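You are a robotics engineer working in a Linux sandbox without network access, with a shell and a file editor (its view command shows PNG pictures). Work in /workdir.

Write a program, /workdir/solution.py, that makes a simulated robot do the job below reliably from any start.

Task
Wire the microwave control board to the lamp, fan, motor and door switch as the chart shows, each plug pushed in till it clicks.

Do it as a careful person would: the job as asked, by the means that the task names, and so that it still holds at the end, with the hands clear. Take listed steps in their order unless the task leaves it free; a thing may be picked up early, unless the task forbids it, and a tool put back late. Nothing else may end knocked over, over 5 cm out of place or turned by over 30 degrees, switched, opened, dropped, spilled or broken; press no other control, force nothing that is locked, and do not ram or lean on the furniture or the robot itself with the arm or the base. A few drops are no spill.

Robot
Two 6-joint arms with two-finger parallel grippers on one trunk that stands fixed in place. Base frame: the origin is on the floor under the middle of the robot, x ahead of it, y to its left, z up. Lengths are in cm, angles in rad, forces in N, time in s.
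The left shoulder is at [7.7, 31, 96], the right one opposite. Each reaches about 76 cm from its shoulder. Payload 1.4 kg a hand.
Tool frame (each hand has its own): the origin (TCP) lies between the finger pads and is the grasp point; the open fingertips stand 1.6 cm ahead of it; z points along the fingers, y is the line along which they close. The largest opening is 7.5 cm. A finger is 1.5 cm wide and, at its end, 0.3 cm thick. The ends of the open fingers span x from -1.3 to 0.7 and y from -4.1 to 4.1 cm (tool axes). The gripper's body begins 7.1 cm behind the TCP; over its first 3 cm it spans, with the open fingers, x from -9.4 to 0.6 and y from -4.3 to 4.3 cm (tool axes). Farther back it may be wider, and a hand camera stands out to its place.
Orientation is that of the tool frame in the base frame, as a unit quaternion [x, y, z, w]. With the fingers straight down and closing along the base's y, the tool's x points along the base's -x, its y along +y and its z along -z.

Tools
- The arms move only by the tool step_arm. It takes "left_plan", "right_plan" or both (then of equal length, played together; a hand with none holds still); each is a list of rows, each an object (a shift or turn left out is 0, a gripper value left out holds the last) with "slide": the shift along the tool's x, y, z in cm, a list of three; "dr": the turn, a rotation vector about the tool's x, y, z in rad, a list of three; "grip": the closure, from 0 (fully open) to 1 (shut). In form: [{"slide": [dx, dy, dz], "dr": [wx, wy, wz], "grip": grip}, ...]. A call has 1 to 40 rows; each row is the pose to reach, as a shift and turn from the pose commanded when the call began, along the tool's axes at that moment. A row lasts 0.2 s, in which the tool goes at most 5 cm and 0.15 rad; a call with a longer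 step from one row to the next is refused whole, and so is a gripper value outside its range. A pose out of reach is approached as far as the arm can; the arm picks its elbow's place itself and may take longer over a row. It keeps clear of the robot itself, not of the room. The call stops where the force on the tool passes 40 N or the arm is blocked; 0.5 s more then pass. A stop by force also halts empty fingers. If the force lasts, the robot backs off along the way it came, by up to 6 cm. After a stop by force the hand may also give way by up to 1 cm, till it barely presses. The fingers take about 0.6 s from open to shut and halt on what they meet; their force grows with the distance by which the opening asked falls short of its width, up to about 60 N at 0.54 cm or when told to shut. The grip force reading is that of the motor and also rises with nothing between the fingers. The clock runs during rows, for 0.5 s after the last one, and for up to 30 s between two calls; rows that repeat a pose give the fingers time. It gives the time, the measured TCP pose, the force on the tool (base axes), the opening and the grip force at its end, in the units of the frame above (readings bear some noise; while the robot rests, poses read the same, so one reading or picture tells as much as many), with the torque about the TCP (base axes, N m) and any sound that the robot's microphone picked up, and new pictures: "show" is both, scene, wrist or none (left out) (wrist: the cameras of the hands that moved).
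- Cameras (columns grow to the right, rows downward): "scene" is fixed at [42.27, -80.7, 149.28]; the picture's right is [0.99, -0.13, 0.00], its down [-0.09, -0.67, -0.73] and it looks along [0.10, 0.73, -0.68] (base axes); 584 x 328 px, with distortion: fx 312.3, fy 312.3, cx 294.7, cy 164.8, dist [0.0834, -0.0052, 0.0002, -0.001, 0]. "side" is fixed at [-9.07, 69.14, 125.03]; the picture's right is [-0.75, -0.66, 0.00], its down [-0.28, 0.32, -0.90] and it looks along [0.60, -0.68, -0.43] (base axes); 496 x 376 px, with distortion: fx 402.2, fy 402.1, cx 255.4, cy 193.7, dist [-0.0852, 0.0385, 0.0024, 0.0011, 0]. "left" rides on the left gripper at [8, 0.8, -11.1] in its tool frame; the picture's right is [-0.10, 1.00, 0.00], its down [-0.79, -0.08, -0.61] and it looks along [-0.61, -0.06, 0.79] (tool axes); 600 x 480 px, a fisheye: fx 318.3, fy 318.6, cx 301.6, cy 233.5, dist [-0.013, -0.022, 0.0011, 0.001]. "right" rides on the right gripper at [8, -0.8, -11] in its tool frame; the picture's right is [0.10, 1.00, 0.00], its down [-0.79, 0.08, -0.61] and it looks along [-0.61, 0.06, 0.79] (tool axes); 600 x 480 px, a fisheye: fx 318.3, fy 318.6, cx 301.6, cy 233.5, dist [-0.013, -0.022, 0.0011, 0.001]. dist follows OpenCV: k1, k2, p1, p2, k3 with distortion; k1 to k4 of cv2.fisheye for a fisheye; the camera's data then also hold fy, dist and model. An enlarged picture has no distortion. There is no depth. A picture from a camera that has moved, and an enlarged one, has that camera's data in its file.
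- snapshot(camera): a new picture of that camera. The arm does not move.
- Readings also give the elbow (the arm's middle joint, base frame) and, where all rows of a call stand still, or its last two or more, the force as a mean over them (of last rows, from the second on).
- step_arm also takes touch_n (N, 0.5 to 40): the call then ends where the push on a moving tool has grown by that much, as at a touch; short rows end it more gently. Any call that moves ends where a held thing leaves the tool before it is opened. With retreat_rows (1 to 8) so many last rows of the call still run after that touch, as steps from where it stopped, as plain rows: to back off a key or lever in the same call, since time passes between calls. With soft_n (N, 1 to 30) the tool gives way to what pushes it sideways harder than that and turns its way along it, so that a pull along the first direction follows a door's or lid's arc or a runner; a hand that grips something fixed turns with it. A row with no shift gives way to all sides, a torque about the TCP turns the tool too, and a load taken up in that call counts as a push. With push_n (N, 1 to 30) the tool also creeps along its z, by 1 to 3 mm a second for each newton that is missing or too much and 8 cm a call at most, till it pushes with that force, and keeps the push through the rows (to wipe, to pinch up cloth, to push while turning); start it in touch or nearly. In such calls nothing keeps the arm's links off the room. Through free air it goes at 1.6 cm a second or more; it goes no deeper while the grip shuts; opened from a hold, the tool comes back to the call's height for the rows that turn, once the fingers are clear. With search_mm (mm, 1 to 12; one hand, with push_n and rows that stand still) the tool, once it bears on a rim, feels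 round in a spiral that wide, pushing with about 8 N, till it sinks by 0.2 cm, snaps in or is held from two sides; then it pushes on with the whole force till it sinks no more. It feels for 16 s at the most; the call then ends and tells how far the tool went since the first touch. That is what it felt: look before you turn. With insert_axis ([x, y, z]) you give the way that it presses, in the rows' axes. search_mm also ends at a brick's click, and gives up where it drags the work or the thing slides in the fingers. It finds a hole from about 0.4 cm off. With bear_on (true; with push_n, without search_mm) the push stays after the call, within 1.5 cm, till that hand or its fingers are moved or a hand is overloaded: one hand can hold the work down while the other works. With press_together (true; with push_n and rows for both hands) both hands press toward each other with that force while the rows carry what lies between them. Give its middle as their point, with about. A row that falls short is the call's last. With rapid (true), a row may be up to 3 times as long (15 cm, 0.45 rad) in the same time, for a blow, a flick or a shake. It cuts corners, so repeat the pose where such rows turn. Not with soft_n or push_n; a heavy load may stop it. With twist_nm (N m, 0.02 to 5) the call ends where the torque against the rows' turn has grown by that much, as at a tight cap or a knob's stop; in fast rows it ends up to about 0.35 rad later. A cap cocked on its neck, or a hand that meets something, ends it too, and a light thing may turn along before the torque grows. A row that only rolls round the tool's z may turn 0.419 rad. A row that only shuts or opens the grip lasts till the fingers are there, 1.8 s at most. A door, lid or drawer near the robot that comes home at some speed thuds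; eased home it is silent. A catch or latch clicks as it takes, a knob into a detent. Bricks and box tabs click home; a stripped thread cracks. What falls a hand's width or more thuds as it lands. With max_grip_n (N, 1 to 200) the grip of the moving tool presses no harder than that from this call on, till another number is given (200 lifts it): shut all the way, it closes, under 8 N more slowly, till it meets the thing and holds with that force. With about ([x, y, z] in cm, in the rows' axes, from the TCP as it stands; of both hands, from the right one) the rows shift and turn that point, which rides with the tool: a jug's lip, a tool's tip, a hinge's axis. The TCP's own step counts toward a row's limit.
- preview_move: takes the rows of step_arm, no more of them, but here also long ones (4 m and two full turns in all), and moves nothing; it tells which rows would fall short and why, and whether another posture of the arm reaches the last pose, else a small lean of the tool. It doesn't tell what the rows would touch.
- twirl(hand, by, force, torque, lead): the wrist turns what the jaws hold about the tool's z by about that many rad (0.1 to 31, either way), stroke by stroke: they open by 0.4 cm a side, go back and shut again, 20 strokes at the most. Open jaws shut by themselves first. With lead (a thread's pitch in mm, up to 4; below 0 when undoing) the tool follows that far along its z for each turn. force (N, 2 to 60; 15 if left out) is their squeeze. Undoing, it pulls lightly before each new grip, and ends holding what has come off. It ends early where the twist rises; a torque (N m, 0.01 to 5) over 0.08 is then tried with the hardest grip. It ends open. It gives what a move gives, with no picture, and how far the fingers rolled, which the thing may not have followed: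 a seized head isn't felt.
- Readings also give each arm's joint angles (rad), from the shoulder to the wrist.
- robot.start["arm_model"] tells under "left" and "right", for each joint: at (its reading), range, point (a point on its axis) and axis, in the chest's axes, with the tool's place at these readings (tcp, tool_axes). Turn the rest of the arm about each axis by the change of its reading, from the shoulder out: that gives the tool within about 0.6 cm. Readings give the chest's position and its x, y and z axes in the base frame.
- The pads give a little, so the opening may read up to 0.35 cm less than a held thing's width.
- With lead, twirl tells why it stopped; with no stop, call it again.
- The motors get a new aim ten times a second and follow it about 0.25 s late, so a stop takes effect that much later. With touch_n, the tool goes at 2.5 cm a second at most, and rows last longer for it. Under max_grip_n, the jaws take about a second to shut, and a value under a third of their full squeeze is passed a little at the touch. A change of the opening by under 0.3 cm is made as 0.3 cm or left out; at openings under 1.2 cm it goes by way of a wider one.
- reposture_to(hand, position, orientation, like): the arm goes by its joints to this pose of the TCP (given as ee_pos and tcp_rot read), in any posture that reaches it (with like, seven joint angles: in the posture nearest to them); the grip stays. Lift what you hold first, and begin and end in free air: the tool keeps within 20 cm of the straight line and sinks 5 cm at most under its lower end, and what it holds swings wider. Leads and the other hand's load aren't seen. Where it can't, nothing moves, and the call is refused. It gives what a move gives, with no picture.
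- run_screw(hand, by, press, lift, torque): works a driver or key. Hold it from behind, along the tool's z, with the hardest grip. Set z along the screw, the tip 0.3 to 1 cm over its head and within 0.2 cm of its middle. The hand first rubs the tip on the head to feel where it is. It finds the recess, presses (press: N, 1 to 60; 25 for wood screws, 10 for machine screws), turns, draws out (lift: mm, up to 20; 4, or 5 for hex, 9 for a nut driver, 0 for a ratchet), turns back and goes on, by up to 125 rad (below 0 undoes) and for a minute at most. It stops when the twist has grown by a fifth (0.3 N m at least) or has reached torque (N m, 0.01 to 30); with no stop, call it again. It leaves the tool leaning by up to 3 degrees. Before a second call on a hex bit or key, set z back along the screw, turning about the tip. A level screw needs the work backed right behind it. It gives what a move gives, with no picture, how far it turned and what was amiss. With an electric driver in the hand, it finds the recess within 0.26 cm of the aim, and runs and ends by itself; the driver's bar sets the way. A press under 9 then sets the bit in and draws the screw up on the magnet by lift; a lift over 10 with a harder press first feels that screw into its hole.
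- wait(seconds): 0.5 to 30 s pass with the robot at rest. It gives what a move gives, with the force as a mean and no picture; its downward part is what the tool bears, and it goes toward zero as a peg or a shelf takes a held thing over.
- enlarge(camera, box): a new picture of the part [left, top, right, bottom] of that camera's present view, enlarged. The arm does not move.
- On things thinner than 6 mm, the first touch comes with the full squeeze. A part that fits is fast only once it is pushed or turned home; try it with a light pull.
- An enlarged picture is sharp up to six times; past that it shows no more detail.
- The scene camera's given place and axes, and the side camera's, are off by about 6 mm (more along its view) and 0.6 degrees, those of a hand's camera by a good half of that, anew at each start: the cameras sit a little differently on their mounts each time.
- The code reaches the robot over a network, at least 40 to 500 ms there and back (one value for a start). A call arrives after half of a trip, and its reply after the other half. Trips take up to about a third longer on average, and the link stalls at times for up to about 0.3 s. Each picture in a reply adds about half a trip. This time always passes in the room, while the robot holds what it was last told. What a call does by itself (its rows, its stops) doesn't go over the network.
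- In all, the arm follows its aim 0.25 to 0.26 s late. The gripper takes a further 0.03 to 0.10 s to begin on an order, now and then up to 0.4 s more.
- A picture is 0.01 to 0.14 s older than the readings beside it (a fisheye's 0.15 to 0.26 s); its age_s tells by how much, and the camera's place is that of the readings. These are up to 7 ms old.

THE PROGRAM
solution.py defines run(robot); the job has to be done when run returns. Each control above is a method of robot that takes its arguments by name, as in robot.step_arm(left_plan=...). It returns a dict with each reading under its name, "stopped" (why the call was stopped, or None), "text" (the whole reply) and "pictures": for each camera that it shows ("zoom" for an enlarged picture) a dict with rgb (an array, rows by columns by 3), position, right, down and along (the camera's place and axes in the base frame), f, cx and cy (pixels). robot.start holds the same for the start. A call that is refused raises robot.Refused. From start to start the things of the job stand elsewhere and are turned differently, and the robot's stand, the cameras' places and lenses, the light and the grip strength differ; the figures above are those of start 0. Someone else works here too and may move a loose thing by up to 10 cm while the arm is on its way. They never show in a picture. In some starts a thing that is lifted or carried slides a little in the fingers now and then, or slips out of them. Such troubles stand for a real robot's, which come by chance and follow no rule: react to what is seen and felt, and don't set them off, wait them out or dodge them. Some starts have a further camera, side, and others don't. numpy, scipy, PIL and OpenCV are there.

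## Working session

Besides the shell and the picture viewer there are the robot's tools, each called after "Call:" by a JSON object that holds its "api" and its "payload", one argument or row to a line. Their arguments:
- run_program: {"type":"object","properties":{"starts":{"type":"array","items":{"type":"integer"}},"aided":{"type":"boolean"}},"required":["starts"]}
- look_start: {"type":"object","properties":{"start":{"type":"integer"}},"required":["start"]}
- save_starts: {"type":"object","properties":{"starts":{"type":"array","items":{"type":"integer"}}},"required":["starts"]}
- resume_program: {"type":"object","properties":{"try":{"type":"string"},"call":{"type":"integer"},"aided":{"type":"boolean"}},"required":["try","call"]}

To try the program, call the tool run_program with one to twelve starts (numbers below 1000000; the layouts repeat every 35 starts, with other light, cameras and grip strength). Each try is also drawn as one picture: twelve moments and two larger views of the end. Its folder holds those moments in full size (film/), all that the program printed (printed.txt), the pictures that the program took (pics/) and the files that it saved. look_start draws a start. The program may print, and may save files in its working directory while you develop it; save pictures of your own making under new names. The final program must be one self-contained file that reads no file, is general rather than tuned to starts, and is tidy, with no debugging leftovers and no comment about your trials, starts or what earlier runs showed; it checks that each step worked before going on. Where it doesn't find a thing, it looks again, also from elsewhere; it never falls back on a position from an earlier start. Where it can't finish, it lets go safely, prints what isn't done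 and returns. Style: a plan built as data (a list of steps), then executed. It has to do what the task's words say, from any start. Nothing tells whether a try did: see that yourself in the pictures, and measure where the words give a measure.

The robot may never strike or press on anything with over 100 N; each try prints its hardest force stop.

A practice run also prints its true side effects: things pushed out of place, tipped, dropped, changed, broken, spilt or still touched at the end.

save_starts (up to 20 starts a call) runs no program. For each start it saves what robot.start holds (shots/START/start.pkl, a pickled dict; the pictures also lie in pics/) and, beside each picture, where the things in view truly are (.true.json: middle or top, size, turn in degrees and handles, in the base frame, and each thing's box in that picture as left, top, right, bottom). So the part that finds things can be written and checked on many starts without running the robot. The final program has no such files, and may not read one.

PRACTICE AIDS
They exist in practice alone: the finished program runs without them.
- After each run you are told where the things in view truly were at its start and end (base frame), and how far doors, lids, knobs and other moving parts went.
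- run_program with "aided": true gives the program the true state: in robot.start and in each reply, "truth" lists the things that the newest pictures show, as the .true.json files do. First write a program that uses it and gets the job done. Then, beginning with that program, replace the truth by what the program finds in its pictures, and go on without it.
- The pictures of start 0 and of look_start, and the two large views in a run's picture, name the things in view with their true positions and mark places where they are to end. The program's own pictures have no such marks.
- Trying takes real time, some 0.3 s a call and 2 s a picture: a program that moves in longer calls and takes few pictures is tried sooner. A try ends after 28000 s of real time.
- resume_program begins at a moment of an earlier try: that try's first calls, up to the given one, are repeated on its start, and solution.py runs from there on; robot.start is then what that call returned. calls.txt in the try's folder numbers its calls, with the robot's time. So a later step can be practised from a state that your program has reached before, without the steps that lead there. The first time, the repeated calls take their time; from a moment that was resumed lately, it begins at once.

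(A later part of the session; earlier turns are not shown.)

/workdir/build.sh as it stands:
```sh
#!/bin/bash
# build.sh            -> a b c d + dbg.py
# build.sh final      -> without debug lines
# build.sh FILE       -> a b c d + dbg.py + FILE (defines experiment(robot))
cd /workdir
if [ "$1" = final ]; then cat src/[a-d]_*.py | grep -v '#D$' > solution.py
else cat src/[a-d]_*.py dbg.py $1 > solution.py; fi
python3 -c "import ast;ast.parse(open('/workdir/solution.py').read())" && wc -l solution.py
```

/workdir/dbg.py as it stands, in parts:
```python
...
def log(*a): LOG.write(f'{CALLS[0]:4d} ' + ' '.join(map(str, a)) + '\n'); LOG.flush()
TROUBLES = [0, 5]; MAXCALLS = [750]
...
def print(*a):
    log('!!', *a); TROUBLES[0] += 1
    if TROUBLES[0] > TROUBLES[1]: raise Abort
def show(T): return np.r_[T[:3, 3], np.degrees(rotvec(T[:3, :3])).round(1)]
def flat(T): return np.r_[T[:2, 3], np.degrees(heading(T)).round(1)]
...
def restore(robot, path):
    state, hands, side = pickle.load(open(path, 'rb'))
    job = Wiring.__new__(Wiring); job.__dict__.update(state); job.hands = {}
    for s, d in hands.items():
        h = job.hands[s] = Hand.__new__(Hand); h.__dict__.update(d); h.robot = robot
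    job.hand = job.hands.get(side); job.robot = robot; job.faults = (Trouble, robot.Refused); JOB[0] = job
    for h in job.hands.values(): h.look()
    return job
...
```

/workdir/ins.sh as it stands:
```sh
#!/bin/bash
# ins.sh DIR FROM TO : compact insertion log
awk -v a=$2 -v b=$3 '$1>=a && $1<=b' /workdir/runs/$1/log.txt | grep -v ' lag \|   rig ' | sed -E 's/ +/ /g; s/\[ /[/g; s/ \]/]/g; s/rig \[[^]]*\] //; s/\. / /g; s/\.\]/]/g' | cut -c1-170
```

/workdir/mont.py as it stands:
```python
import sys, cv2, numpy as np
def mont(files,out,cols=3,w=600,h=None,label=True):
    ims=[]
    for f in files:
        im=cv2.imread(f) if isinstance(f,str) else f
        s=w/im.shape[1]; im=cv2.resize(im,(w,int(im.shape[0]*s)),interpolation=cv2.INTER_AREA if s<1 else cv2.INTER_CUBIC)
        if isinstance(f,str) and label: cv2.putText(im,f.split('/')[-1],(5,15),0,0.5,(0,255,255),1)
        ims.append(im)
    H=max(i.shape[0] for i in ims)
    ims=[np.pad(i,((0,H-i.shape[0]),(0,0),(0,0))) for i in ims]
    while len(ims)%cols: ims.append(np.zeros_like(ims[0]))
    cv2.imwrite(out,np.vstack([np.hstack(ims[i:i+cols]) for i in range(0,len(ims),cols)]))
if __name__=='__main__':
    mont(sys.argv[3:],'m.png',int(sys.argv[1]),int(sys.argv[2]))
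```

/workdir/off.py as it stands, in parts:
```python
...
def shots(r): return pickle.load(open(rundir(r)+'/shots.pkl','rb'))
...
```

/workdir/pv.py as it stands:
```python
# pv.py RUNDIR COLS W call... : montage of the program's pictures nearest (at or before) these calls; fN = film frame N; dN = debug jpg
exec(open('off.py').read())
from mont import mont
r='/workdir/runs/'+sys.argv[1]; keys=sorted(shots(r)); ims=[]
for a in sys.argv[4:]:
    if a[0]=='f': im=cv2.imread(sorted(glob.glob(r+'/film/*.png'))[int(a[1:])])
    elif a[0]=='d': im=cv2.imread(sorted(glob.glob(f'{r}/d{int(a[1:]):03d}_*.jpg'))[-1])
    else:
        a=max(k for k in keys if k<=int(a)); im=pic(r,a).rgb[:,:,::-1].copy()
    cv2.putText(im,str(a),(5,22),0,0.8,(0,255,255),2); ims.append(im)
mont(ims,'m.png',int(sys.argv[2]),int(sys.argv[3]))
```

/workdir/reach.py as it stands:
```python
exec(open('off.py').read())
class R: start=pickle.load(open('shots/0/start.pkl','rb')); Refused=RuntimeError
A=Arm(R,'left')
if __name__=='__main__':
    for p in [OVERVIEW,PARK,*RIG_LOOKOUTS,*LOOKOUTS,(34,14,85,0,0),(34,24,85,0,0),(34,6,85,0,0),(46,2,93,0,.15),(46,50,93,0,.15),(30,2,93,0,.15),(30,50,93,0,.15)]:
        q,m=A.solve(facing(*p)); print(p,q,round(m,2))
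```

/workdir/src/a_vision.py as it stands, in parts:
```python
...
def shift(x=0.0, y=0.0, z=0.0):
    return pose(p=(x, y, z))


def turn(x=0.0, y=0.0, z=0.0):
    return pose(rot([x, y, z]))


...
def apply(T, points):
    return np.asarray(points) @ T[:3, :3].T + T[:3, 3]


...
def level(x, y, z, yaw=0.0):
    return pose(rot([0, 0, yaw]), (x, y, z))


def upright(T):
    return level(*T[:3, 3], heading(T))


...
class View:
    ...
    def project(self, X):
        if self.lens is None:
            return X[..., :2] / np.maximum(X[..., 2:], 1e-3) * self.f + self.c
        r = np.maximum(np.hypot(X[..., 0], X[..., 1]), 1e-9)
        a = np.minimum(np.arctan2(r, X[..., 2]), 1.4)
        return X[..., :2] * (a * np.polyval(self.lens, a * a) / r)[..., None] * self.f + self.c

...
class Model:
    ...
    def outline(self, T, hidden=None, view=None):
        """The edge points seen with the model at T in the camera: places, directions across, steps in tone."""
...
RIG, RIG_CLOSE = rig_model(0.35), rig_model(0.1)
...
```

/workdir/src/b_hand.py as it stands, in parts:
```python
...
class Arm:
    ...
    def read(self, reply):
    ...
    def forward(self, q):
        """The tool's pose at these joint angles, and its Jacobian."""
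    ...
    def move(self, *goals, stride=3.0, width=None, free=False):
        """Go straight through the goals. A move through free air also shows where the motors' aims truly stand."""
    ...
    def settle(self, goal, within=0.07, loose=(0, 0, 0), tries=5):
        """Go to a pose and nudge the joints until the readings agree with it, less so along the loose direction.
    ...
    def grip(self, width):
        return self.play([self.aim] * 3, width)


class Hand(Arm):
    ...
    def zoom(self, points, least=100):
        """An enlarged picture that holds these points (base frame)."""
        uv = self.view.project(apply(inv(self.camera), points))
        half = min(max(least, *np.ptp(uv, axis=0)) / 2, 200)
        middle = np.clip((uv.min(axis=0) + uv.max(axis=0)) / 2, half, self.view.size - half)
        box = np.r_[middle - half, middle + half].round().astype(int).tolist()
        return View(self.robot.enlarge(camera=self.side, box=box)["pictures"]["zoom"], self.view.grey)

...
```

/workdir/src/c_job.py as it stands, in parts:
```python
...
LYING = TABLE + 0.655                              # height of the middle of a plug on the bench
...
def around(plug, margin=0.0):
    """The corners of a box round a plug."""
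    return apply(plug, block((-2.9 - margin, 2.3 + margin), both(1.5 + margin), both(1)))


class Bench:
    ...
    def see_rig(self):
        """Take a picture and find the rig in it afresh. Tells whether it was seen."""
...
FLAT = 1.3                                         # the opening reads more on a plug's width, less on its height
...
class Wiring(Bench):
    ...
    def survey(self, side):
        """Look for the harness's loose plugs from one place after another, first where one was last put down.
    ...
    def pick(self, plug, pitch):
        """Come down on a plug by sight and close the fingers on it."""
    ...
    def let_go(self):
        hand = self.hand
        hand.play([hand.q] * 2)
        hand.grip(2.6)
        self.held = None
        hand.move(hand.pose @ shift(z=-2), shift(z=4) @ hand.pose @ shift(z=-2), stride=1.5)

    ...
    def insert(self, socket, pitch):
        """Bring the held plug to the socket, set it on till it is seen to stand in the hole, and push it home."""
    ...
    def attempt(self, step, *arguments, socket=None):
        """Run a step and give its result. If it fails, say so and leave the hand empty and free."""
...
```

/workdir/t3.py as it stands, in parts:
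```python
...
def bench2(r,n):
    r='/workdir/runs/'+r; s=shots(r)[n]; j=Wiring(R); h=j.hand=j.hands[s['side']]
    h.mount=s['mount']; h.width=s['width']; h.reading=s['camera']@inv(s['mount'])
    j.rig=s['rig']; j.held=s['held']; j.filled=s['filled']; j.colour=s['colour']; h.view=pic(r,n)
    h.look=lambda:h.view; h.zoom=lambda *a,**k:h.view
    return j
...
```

```bash
cd /workdir && cat > e26.py <<'EOF'

def sync(hand):
    T = hand.forward(hand.q)[0]; q = hand.q.copy()
    hand.read(hand.robot.reposture_to(hand=hand.side, position=T[:3, 3].tolist(), orientation=Rotation.from_matrix(T[:3, :3]).as_quat().tolist(), like=np.insert(q, 2, 0).tolist()))
    hand.aim = q; log('sync', (1000 * (hand.q - q)).round(), hand.reply['text'][:150].replace('\n', ' '))
def experiment(robot):
    TROUBLES[1] = 20
    r = robot.wait(seconds=0.5)
    path, socket, at = ('/workdir/runs/025_start38/state_418_connect.pkl', 4, (38, 26)) if r['time_s'] > 600 else ('/workdir/runs/025_start48/state_186_connect.pkl', 2, (40, 10))
    job = restore(robot, path); job.colour = 'blue' if socket == 4 else 'red'
    for h in job.hands.values(): h.read(r); sync(h)
    job.hand = hand = job.hands['left']; job.laid = [level(*at, LYING)]
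    def trial(sign, cage):
        plug = job.survey('left')[0]; log('== state', flat(plug), show(inv(upright(plug)) @ plug)[3:5], 'next', sign, cage)
        job.pick(plug, 0.44)
        place = level(*at, LYING, -0.3 * sign); job.laid = [place]; G = inv(job.held)
        hand.move(shift(z=5) @ hand.pose, shift(z=6) @ place @ G)
        hand.move(*(shift(z=6) @ place @ turn(x=sign * a) @ G for a in (0.5, 1.0, 1.55)))
        log('rolled', show(inv(place) @ hand.pose @ job.held)); hand.zoom(around(hand.pose @ job.held))
        if cage:
            hand.grip(2.2); hand.zoom(around(hand.pose @ job.held)); hand.grip(0); hand.zoom(around(hand.pose @ job.held)); log('cage', hand.width)
        if not 1.0 < hand.width < FLAT and cage:
            hand.move(*(shift(z=6) @ place @ turn(x=sign * a) @ G for a in (1.0, 0.5, 0)), shift(z=1.2) @ place @ G)
        else:
            hand.move(shift(z=4) @ place @ turn(x=sign * 1.08) @ G)
            hand.settle(shift(z=0.8) @ place @ turn(x=sign * 1.08) @ G, 0.25)
            log('laid', show(inv(place) @ hand.pose @ job.held), hand.force)
        job.let_go()
    for sign, cage in ((-1, 0), (1, 0), (-1, 1), (1, 1), (-1, 0), (1, 0)):
        job.attempt(trial, sign, cage, socket=socket)
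    plug = job.survey('left')[0]; log('== state', flat(plug), show(inv(upright(plug)) @ plug)[3:5])
EOF
./build.sh e26.py
```

```text
1547 solution.py
```

Call:
{"api": "resume_program", "payload": {
  "try": "runs/025_start48",
  "call": 208,
  "aided": true
}}

```text
start 48: the program crashed; ended at 295 s after 2 calls; force stops 0; side effects: none; picture: runs/026_start48/film.png
truly, at the start (base frame, cm): yellow harness lead middle [65.2, 38.1, 74.2]; yellow harness plug middle [75.9, 37.3, 74.6], turned -107.0 degrees; yellow harness plug middle [74.5, 32.7, 74.6], turned -107.0 degrees; blue harness lead middle [53.0, 47.3, 74.2]; blue harness plug middle [62.6, 52.1, 74.6], turned -77.0 degrees; blue harness plug middle [63.7, 47.4, 74.6], turned -77.0 degrees; red harness lead middle [59.4, -23.7, 74.2]; red harness plug middle [69.1, -28.4, 74.6], turned -129.0 degrees; red harness plug middle [66.1, -32.1, 74.6], turned -129.0 degrees; green harness lead middle [50.8, -18.7, 74.3]; green harness plug middle [62.0, -19.3, 74.6], turned -106.0 degrees; green harness plug middle [59.8, -23.7, 74.7], turned -100.0 degrees
truly, at the end (base frame, cm): yellow harness lead middle [65.2, 38.1, 74.2]; yellow harness plug middle [75.9, 37.3, 74.6], turned -107.0 degrees; yellow harness plug middle [74.5, 32.7, 74.6], turned -107.0 degrees; blue harness lead middle [53.0, 47.3, 74.2]; blue harness plug middle [62.6, 52.1, 74.6], turned -77.0 degrees; blue harness plug middle [63.7, 47.4, 74.6], turned -77.0 degrees; red harness lead middle [35.0, -1.2, 76.1]; red harness plug middle [40.2, 9.6, 74.7], turned 177.0 degrees; red harness plug middle [45.1, -5.1, 77.6], turned -95.0 degrees; green harness lead middle [38.4, -5.0, 75.9]; green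 harness plug middle [45.7, 2.2, 77.5], turned 86.0 degrees; green harness plug middle [44.5, -12.6, 77.6], turned -95.0 degrees; test rig middle [52.7, 7.3, 77.6], turned -95.0 degrees; wiring chart middle [76.8, 6.2, 87.3], turned -97.0 degrees
in 3 calls 2 troubles 0
Traceback (most recent call last):
  File "solution.py", line 1510, in run
    try: (globals().get('experiment') or _run)(ROBOT[0])
         ~~~~~~~~~~~~~~~~~~~~~~~~~~~~~~~~~~~~~^^^^^^^^^^
  File "solution.py", line 1526, in experiment
    job = restore(robot, path); job.colour = 'blue' if socket == 4 else 'red'
  File "solution.py", line 1498, in restore
    for h in job.hands.values(): h.look()
                                 ~~~~~~^^
  File "solution.py", line 643, in look
    self.view = View(self.robot.snapshot(camera=self.side)["pictures"][self.side])
                     ~~~~~~~~~~~~~~~~~~~^^^^^^^^^^^^^^^^^^
  File "solution.py", line 1483, in call
    SHOTS[CALLS[0]] = dict(side=h.side, camera=h.camera, mount=h.mount.copy(), width=h.width, rig=j.rig, held=j.held, filled=dict(j.filled), colour=j.colour, grey=h.view.grey)
                                                                                                                                                                   ^^^^^^
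AttributeError: 'Hand' object has no attribute 'view'
```

```bash
cd /workdir && sed -i "s/grey=h.view.grey)/grey=getattr(h, 'view', None) and h.view.grey)/" dbg.py && ./build.sh e26.py
```

```text
1547 solution.py
```

Call:
{"api": "resume_program", "payload": {
  "try": "runs/025_start48",
  "call": 208,
  "aided": true
}}

```text
start 48: the program ran to its end; ended at 563 s after 255 calls; force stops 0; side effects: none; picture: runs/027_start48/film.png
truly, at the start (base frame, cm): yellow harness lead middle [65.2, 38.1, 74.2]; yellow harness plug middle [75.9, 37.3, 74.6], turned -107.0 degrees; yellow harness plug middle [74.5, 32.7, 74.6], turned -107.0 degrees; blue harness lead middle [53.0, 47.3, 74.2]; blue harness plug middle [62.6, 52.1, 74.6], turned -77.0 degrees; blue harness plug middle [63.7, 47.4, 74.6], turned -77.0 degrees; red harness lead middle [59.4, -23.7, 74.2]; red harness plug middle [69.1, -28.4, 74.6], turned -129.0 degrees; red harness plug middle [66.1, -32.1, 74.6], turned -129.0 degrees; green harness lead middle [50.8, -18.7, 74.3]; green harness plug middle [62.0, -19.3, 74.6], turned -106.0 degrees; green harness plug middle [59.8, -23.7, 74.7], turned -100.0 degrees
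truly, at the end (base frame, cm): yellow harness lead middle [65.2, 38.1, 74.2]; yellow harness plug middle [75.9, 37.3, 74.6], turned -107.0 degrees; yellow harness plug middle [74.5, 32.7, 74.6], turned -107.0 degrees; blue harness lead middle [53.0, 47.3, 74.2]; blue harness plug middle [62.6, 52.1, 74.6], turned -77.0 degrees; blue harness plug middle [63.7, 47.4, 74.6], turned -77.0 degrees; red harness lead middle [35.0, -1.2, 76.1]; red harness plug middle [40.2, 9.6, 74.7], turned 177.0 degrees; red harness plug middle [45.1, -5.1, 77.6], turned -95.0 degrees; green harness lead middle [38.4, -5.0, 75.9]; green harness plug middle [45.7, 2.2, 77.5], turned 86.0 degrees; green harness plug middle [44.5, -12.6, 77.6], turned -95.0 degrees; test rig middle [52.7, 7.3, 77.6], turned -95.0 degrees; wiring chart middle [76.8, 6.2, 87.3], turned -97.0 degrees
in 3 calls 255 troubles 6
```

Call:
{"api": "resume_program", "payload": {
  "try": "runs/025_start38",
  "call": 459,
  "aided": true
}}

```text
start 38: the program ran to its end; ended at 955 s after 152 calls; force stops 0; side effects: none; picture: runs/028_start38/film.png
truly, at the start (base frame, cm): yellow harness lead middle [49.2, 40.0, 74.2]; yellow harness plug middle [59.7, 37.3, 74.6], turned -117.0 degrees; yellow harness plug middle [57.5, 33.1, 74.6], turned -117.0 degrees; blue harness lead middle [55.0, 35.5, 74.4]; blue harness plug middle [65.2, 36.9, 74.6], turned -93.0 degrees; blue harness plug middle [65.0, 32.1, 74.6], turned -93.0 degrees; red harness lead middle [33.5, -26.2, 74.2]; red harness plug middle [43.9, -23.6, 74.6], turned -89.0 degrees; red harness plug middle [44.0, -28.4, 74.6], turned -89.0 degrees; green harness lead middle [44.5, -27.3, 74.3]; green harness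 plug middle [55.5, -28.7, 74.6], turned -122.0 degrees; green harness plug middle [52.9, -32.8, 74.6], turned -122.0 degrees
truly, at the end (base frame, cm): yellow harness lead middle [37.3, 14.8, 76.0]; yellow harness plug middle [45.1, 5.6, 77.6], turned -90.0 degrees; yellow harness plug middle [44.9, 24.1, 77.6], turned -89.0 degrees; blue harness lead middle [34.6, 21.7, 75.1]; blue harness plug middle [44.9, 16.6, 77.5], turned -91.0 degrees; blue harness plug middle [37.8, 26.4, 74.7], turned -122.0 degrees; red harness lead middle [37.3, -0.1, 76.1]; red harness plug middle [45.2, -9.3, 77.6], turned -91.0 degrees; red harness plug middle [45.1, 9.3, 77.6], turned -89.0 degrees; green harness lead middle [37.0, -8.8, 75.9]; green harness plug middle [45.3, -16.9, 77.6], turned -90.0 degrees; green harness plug middle [45.2, -2.1, 77.6], turned -89.0 degrees; test rig middle [51.7, 3.7, 77.6], turned -89.0 degrees
in 7 calls 152 troubles 2
```

```bash
cd /workdir; for d in runs/027* runs/028*; do echo $d; grep 'sync\|==\|rolled\|cage\|laid\|!!\|\*\*\|END\|Error' $d/log.txt | sed -E 's/ +/ /g; s/\[ /[/g; s/ \]/]/g' | cut -c1-140; done
```

```text
runs/027_start48
 4 sync [-0. -1. 0. 0. -1. 2.] time_s: 296.4 left_ee_pos: [27.77, 45.09, 96.62] left_tcp_rot: [-0.002, 1.0, 0.006, 0.008] left_contact_force
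 5 sync [1. -0. 3. -2. 1. 3.] time_s: 297.2 left_ee_pos: [27.77, 45.09, 96.62] left_tcp_rot: [-0.002, 1.0, 0.006, 0.008] left_contact_force:
 6 resync [-41. -45. 56. -5. -16. -55.]
 8 == state [39.8 8.73 51.1] [91.1 0.9] next -1 0
 9 resync [-101. -237. 53. 91. -291. -802.]
 44 !! red harness: the hand doesn't get down to the plug
 45 resync [-202. 95. -533. 519. -228. -739.]
 47 == state [40.61 8.75 52.7] [89.9 -1.5] next 1 0
 48 resync [-117. -248. 17. 66. -237. -789.]
 83 !! red harness: the hand doesn't get down to the plug
 84 resync [-313. 92. -511. 464. -271. -893.]
 87 resync [-8. 17. -4. 5. -7. -19.]
 89 == state [40.98 9.85 53.2] [89.6 -1.5] next -1 1
 90 resync [-67. -85. 83. -57. -41. -188.]
 125 !! red harness: the hand doesn't get down to the plug
 129 resync [-395. 162. -632. 487. 201. 131.]
 131 resync [-15. -10. -23. 50. 7. -1.]
 133 == state [40.88 9.82 52.6] [89.9 -1.] next 1 1
 134 resync [-58. -85. 83. -57. -15. -176.]
 169 !! red harness: the hand doesn't get down to the plug
 173 resync [-364. 153. -658. 501. 261. 138.]
 175 resync [-12. -20. -17. 51. 6. -3.]
 177 == state [40.86 9.82 52.9] [89.6 -1.4] next -1 0
 178 resync [-53. -99. 96. -60. -6. -178.]
 213 !! red harness: the hand doesn't get down to the plug
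 214 resync [-122. -61. -446. 517. 108. -78.]
 216 == state [40.75 9.05 51.8] [90.8 -0.4] next 1 0
 217 resync [-94. -275. -89. 289. -140. -608.]
 252 !! red harness: the hand doesn't get down to the plug
 253 resync [-231. -112. -363. 510. 59. -415.]
 255 == state [41.26 9.16 53.1] [89.5 -1.8]
 255 END {7: 'green', 5: 'green', 6: 'red'} 562 cpu 10 15:38:35
runs/028_start38
 4 sync [1. 1. -1. 1. 2. 1.] time_s: 711.7 left_ee_pos: [31.91, 26.06, 92.68] left_tcp_rot: [0.001, 0.999, 0.003, 0.051] left_contact_force:
 5 sync [0. 0. -0. 0. -0. 0.] time_s: 712.7 left_ee_pos: [31.91, 26.06, 92.68] left_tcp_rot: [0.001, 0.999, 0.003, 0.051] left_contact_force
 8 == state [38.26 26.95 17.4] [90.7 2.2] next -1 0
 25 rolled [0.22 0.47 5.87 -85.8 2. -0.2]
 28 laid [0.09 0.03 0.72 -61.9 0.2 -0.1] [-1.06 0.71 2.4]
 34 == state [37.83 27.4 44.8] [0. 0.8] next 1 0
 49 rolled [-0.13 0.06 5.69 88.1 0.1 -0.7]
 52 laid [-0.17 -0.11 0.78 62.2 0.7 -0.6] [-1.39 1.91 2.88]
 58 == state [37.8 26.68 -17.] [11.9 0.9] next -1 1
 71 rolled [0.23 0.32 5.86 -86. 1.5 0.1]
 76 cage 0.0
 86 == state [40.33 25.37 0.9] [93. -2.1] next 1 1
 101 !! blue harness: the fingers didn't close on the plug
 107 == state [40.02 25.82 0.4] [113.5 5.3] next -1 0
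 110 !! blue harness: the plug isn't where it was
 119 == state [40.42 25.46 3.9] [98.7 -7.7] next 1 0
 143 rolled [0.01 -0.09 5.57 89.3 1.3 -1.7]
 146 laid [-0.09 0.07 0.79 62.3 0.5 0.1] [-0.8 1.04 2.55]
 152 == state [38.04 26.64 -30.8] [-0.3 2.6]
 152 END {6: 'red', 2: 'red', 7: 'green', 5: 'green', 0: 'yellow', 3: 'yellow', 1: 'blue'} 954 cpu 14 16:08:00
```

```bash
cd /workdir
python3 - <<'EOF'
import glob,re,numpy as np
rows=[]
for f in sorted(glob.glob('/workdir/runs/02[35]_*/log.txt')):
    L=open(f).read().split('\n')
    for i,l in enumerate(L):
        if ' pulse 25' in l and 'snap' not in l:
            num=lambda s:[float(x) for x in s.split()]
            pre=next(x for x in L[i::-1] if ' nose 0' in x); post=next((x for x in L[i:] if ' nose ' in x),None)
            if not post: continue
            a=re.findall(r'\[([^\]]*)\]',pre); b=re.findall(r'\[([^\]]*)\]',post)
            out=[]
            for x in L[i+1:]:
                if ' pulse' in x:
                    if ' pulse 25' in x: break
                    out.append(x.split()[2]+('!' if 'snap' in x else ''))
                    if 'snap' in x: break
                if ' peck' in x or '====' in x: break
            rows.append((num(b[0])[0],f"post {num(b[0])[:2]} true {num(b[-1])} | pre est {num(a[0])[1:3]} true {num(a[-1])} -> {' '.join(out)}"))
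rows.sort(); print(len(rows))
for r in rows[:16]: print(r[1])
EOF
python3 - <<'EOF'
exec(open('/workdir/t3.py').read().rsplit("if __name__",1)[0])
ims=[]
for r,n in (('025_start42',322),('025_start49',335)):
    n=next(k for k in sorted(shots('/workdir/runs/'+r))[::-1] if k<=n and pic('/workdir/runs/'+r,k).lens is not None)
    j=bench2(r,n); before=flat(j.rig); j.see_rig(); v=j.hand.view; print(before,flat(j.rig),j.hand.tilt,j.hand.rise)
    im=cv2.resize(v.rgb[:,:,::-1],None,fx=3,fy=3,interpolation=cv2.INTER_CUBIC); T=inv(j.hand.camera)@j.rig
    for u in v.project(apply(T,RIG.outline(T,None,v)[0])): cv2.circle(im,tuple(np.round(u*3+1).astype(int)),1,(255,0,255),-1)
    ims.append(im[230:700,50:900])
mont(ims,'m.png',2,780)
EOF
```

```text
60
post [-1.79, 0.13] true [0.4, -0.02, -0.96] | pre est [0.09, 0.25] true [0.09, 0.03, 0.14] -> 
post [-1.32, 0.09] true [0.31, -0.04, -0.86] | pre est [-0.05, 0.11] true [0.01, -0.08, -0.06] -> 
post [-1.19, -0.31] true [0.02, -0.17, -0.46] | pre est [-0.26, 0.07] true [0.02, -0.17, 0.14] -> 
post [-0.63, 0.23] true [0.05, 0.13, -0.06] | pre est [0.17, 0.2] true [-0.05, 0.03, 0.34] -> 
post [-0.39, -0.24] true [-0.1, -0.2, -0.06] | pre est [-0.22, 0.0] true [-0.03, -0.24, 0.14] -> 
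post [-0.12, 0.1] true [0.05, -0.03, 0.04] | pre est [0.11, 0.2] true [-0.14, 0.01, 0.14] -> 28!
post [0.01, -0.15] true [0.09, -0.05, 0.04] | pre est [0.18, 0.15] true [-0.02, 0.14, 0.24] -> 28 31!
post [0.04, -0.11] true [0.02, -0.07, 0.04] | pre est [-0.09, -0.03] true [-0.08, -0.07, 0.04] -> 28!
post [0.04, 0.11] true [0.18, 0.11, 0.04] | pre est [0.14, 0.14] true [0.08, 0.13, 0.14] -> 28 31!
post [0.05, 0.08] true [0.14, 0.06, 0.04] | pre est [-0.2, 0.06] true [-0.08, -0.11, 0.04] -> 28!
post [0.09, -0.05] true [0.14, -0.03, 0.04] | pre est [-0.15, 0.13] true [0.02, -0.11, 0.14] -> 28 31 31 34!
post [0.09, -0.09] true [0.2, -0.05, 0.04] | pre est [0.1, 0.06] true [-0.09, 0.02, 0.14] -> 28!
post [0.1, -0.09] true [0.07, 0.03, 0.04] | pre est [-0.01, -0.0] true [-0.24, -0.03, 0.04] -> 28 31 31!
post [0.1, 0.05] true [0.12, 0.1, 0.24] | pre est [-0.09, -0.02] true [-0.21, -0.05, 0.24] -> 28 31
post [0.11, -0.02] true [0.04, -0.09, 0.04] | pre est [-0.1, 0.25] true [-0.06, -0.1, 0.24] -> 28!
post [0.11, -0.06] true [0.06, 0.05, 0.04] | pre est [-0.07, 0.06] true [-0.26, 0.03, 0.14] -> 28 31 31 34!
[52.88  2.24  1.3 ] [53.11  3.07  1.6 ] [-0.03 -0.01  0.  ] 0.5706157329646828
[55.22  2.8   7.8 ] [56.54  2.19  8.1 ] [-0.03 -0.02  0.  ] 0.39532623602977424
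```

View /workdir/m.png

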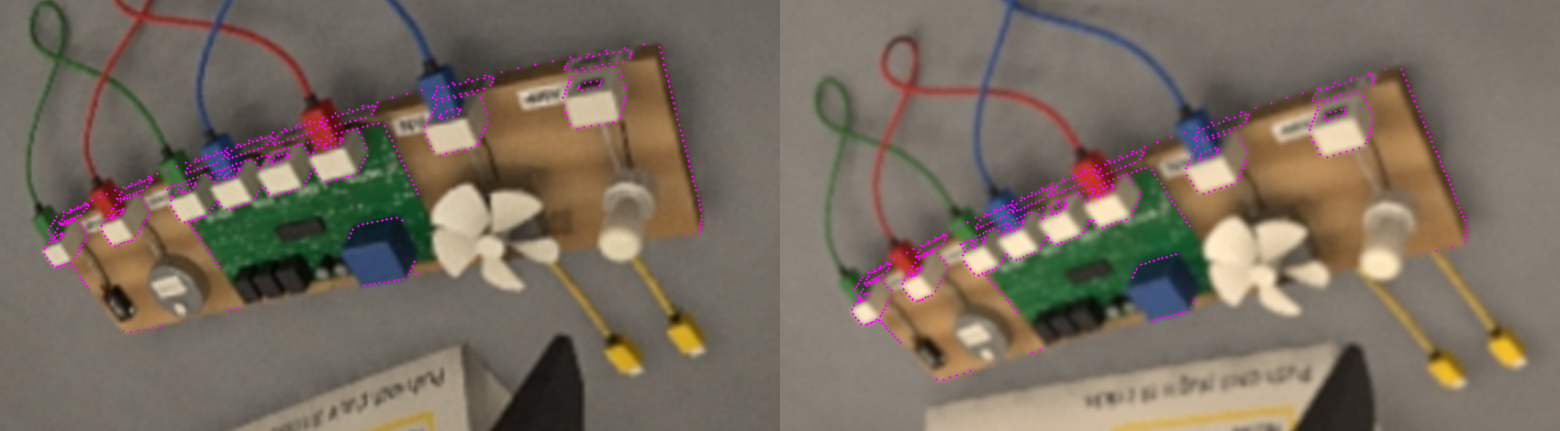

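```bash
cd /workdir && ./ins.sh 025_start46 296 369 | grep -v ' down ' | cut -c1-135 | tail -22; grep found runs/025_start62/log.txt | tail -1 | sed 's/\.[0-9]*//g'; ./ins.sh 025_start69 408 433 | cut -c1-120 | head; python3 pv.py 025_start46 4 390 d368 450 503 f9
```

```text
 298 nose None [-4.32 0.53 2.17 1.5 1.2 -0.8] -4.32 0.76 0.43/0.34 held [0.08 0.03 -0.1] TRUE [-4.23 0.46 2.04]
 301 nose None [-1.71 0.01 -0.3 0.5 0.1 -0.6] -1.71 0.72 0.41/0.32 held [0.08 0.03 -0.1] TRUE [-1.62 -0.04 -0.36]
 306 nose None [-0.33 -0.01 -0.04 0.2 0.3 -0.5] -0.33 0.74 0.40/0.34 held [0.08 0.02 -0.1] TRUE [-0.3 -0.03 -0.16]
 307 peck [0 0] 0 [-0.23 -0.01 -0]
 309 nose 0 [-0 -0.05 0.11 0.1 0.3 -0.5] 0.09 0.62 0.43/0.38 held [0.09 0.03 -0.1] TRUE [0.01 -0.08 -0.06]
 310 pulse 25 [-0 -0.1 0.2] [0.39 0.05 -0.56 -0.3 -0.2 -0.1]
 311 nose 2 [-1.32 0.09 -0 -0.3 0.7 -0] 0.15 0.72 0.36/0.34 held [0.08 -0 -0.1] TRUE [0.31 -0.04 -0.86]
 319 peck [0.03 -0.03] 4 [-1.54 0.13 -0.44]
 321 nose 0 [-0 0.01 -0.71 -0.2 0.9 -0.6] -0.23 0.47 0.41/0.32 held [0.08 -0 -0.1] TRUE [0.19 0.05 -0.86]
 329 peck [0.02 0.3] 4 [-0.2 0.16 0.26]
 331 nose 0 [-0 0.36 0.2 0.5 1.4 0.3] 0.29 0.77 0.41/0.56 held [0.25 -0.07 1.5] TRUE [0.14 0.34 0.14]
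 335 peck [-0.16 0.22] 1 [-0.26 -0.21 0.22]
 337 nose 0 [-0 0.13 0.31 0 -0.7 0.3] 0.32 0.77 0.59/0.57 held [0.25 -0.07 1.5] TRUE [0.19 0.05 0.14]
 342 peck [-0.22 0.09] 2 [-0.18 -0.25 0.12]
 344 nose 0 [-0 0.09 0.25 0.1 -0.3 0.5] 0.32 0.77 0.55/0.56 held [0.25 -0.07 1.5] TRUE [0.09 0.03 0.14]
 345 pulse 25 [-0 0.1 -0.2] [0.37 0.13 -0.76 -0.1 0 0.4]
 346 nose 2 [-1.79 0.13 -0 -0.1 0.5 0.2] 0.57 0.68 0.37/0.45 held [0.25 -0.08 1.5] TRUE [0.4 -0.02 -0.96]
 354 peck [-0.27 -0.02] 4 [-1.97 0.13 -0.51]
 358 nose None [-2.12 1.12 0.19 2.9 -3.5 4.6] -2.12 0.42 0.37/0.34 held [0.24 -0.08 1.5] TRUE [0.4 -0.02 -0.96]
 366 peck [-0.3 -0.09] 4 [-2.32 0.5 -0.37]
 368 !! blue harness: the plug is not well between the fingers
 369 lay [46 14 -10.4] [-0 0 0.1 -0 0 -0]
  37   found {'green': ('right', 7), 'red': ('right', 17), 'yellow': ('left', 65), 'blue': ('left', 28)}
 408 spot [57.47 37.98 74.66] 0.95 [57.84 37.85 74.73 98 -17.1 -16.5]
 408 take move left [57.9 37.86 -20.9] [99 0.9] 0.44
 409 resync [4 14 -17 -2 1 9]
 413 down 4 [57.79 37.63 -21.7] [100.7 1.2] miss [0.05 0.01 -3.71 2.3 0.8 -1] 0.88 2
 420 down 1.2 [57.81 37.71 -21.5] [100.3 0.7] miss [0.18 0.32 -0.44 0.6 -0.4 -0] 0.93 4
 427 down 0 [57.82 37.59 -21.6] [99.9 0.7] miss [0.16 -0.07 0.37 0 0.1 -0.3] 0.94 4
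 433 down 0 [57.79 37.46 -21.8] [100.4 0.8] miss [0.05 -0.05 0.05 0.2 -0.1 -0.3] 0.97 4
```

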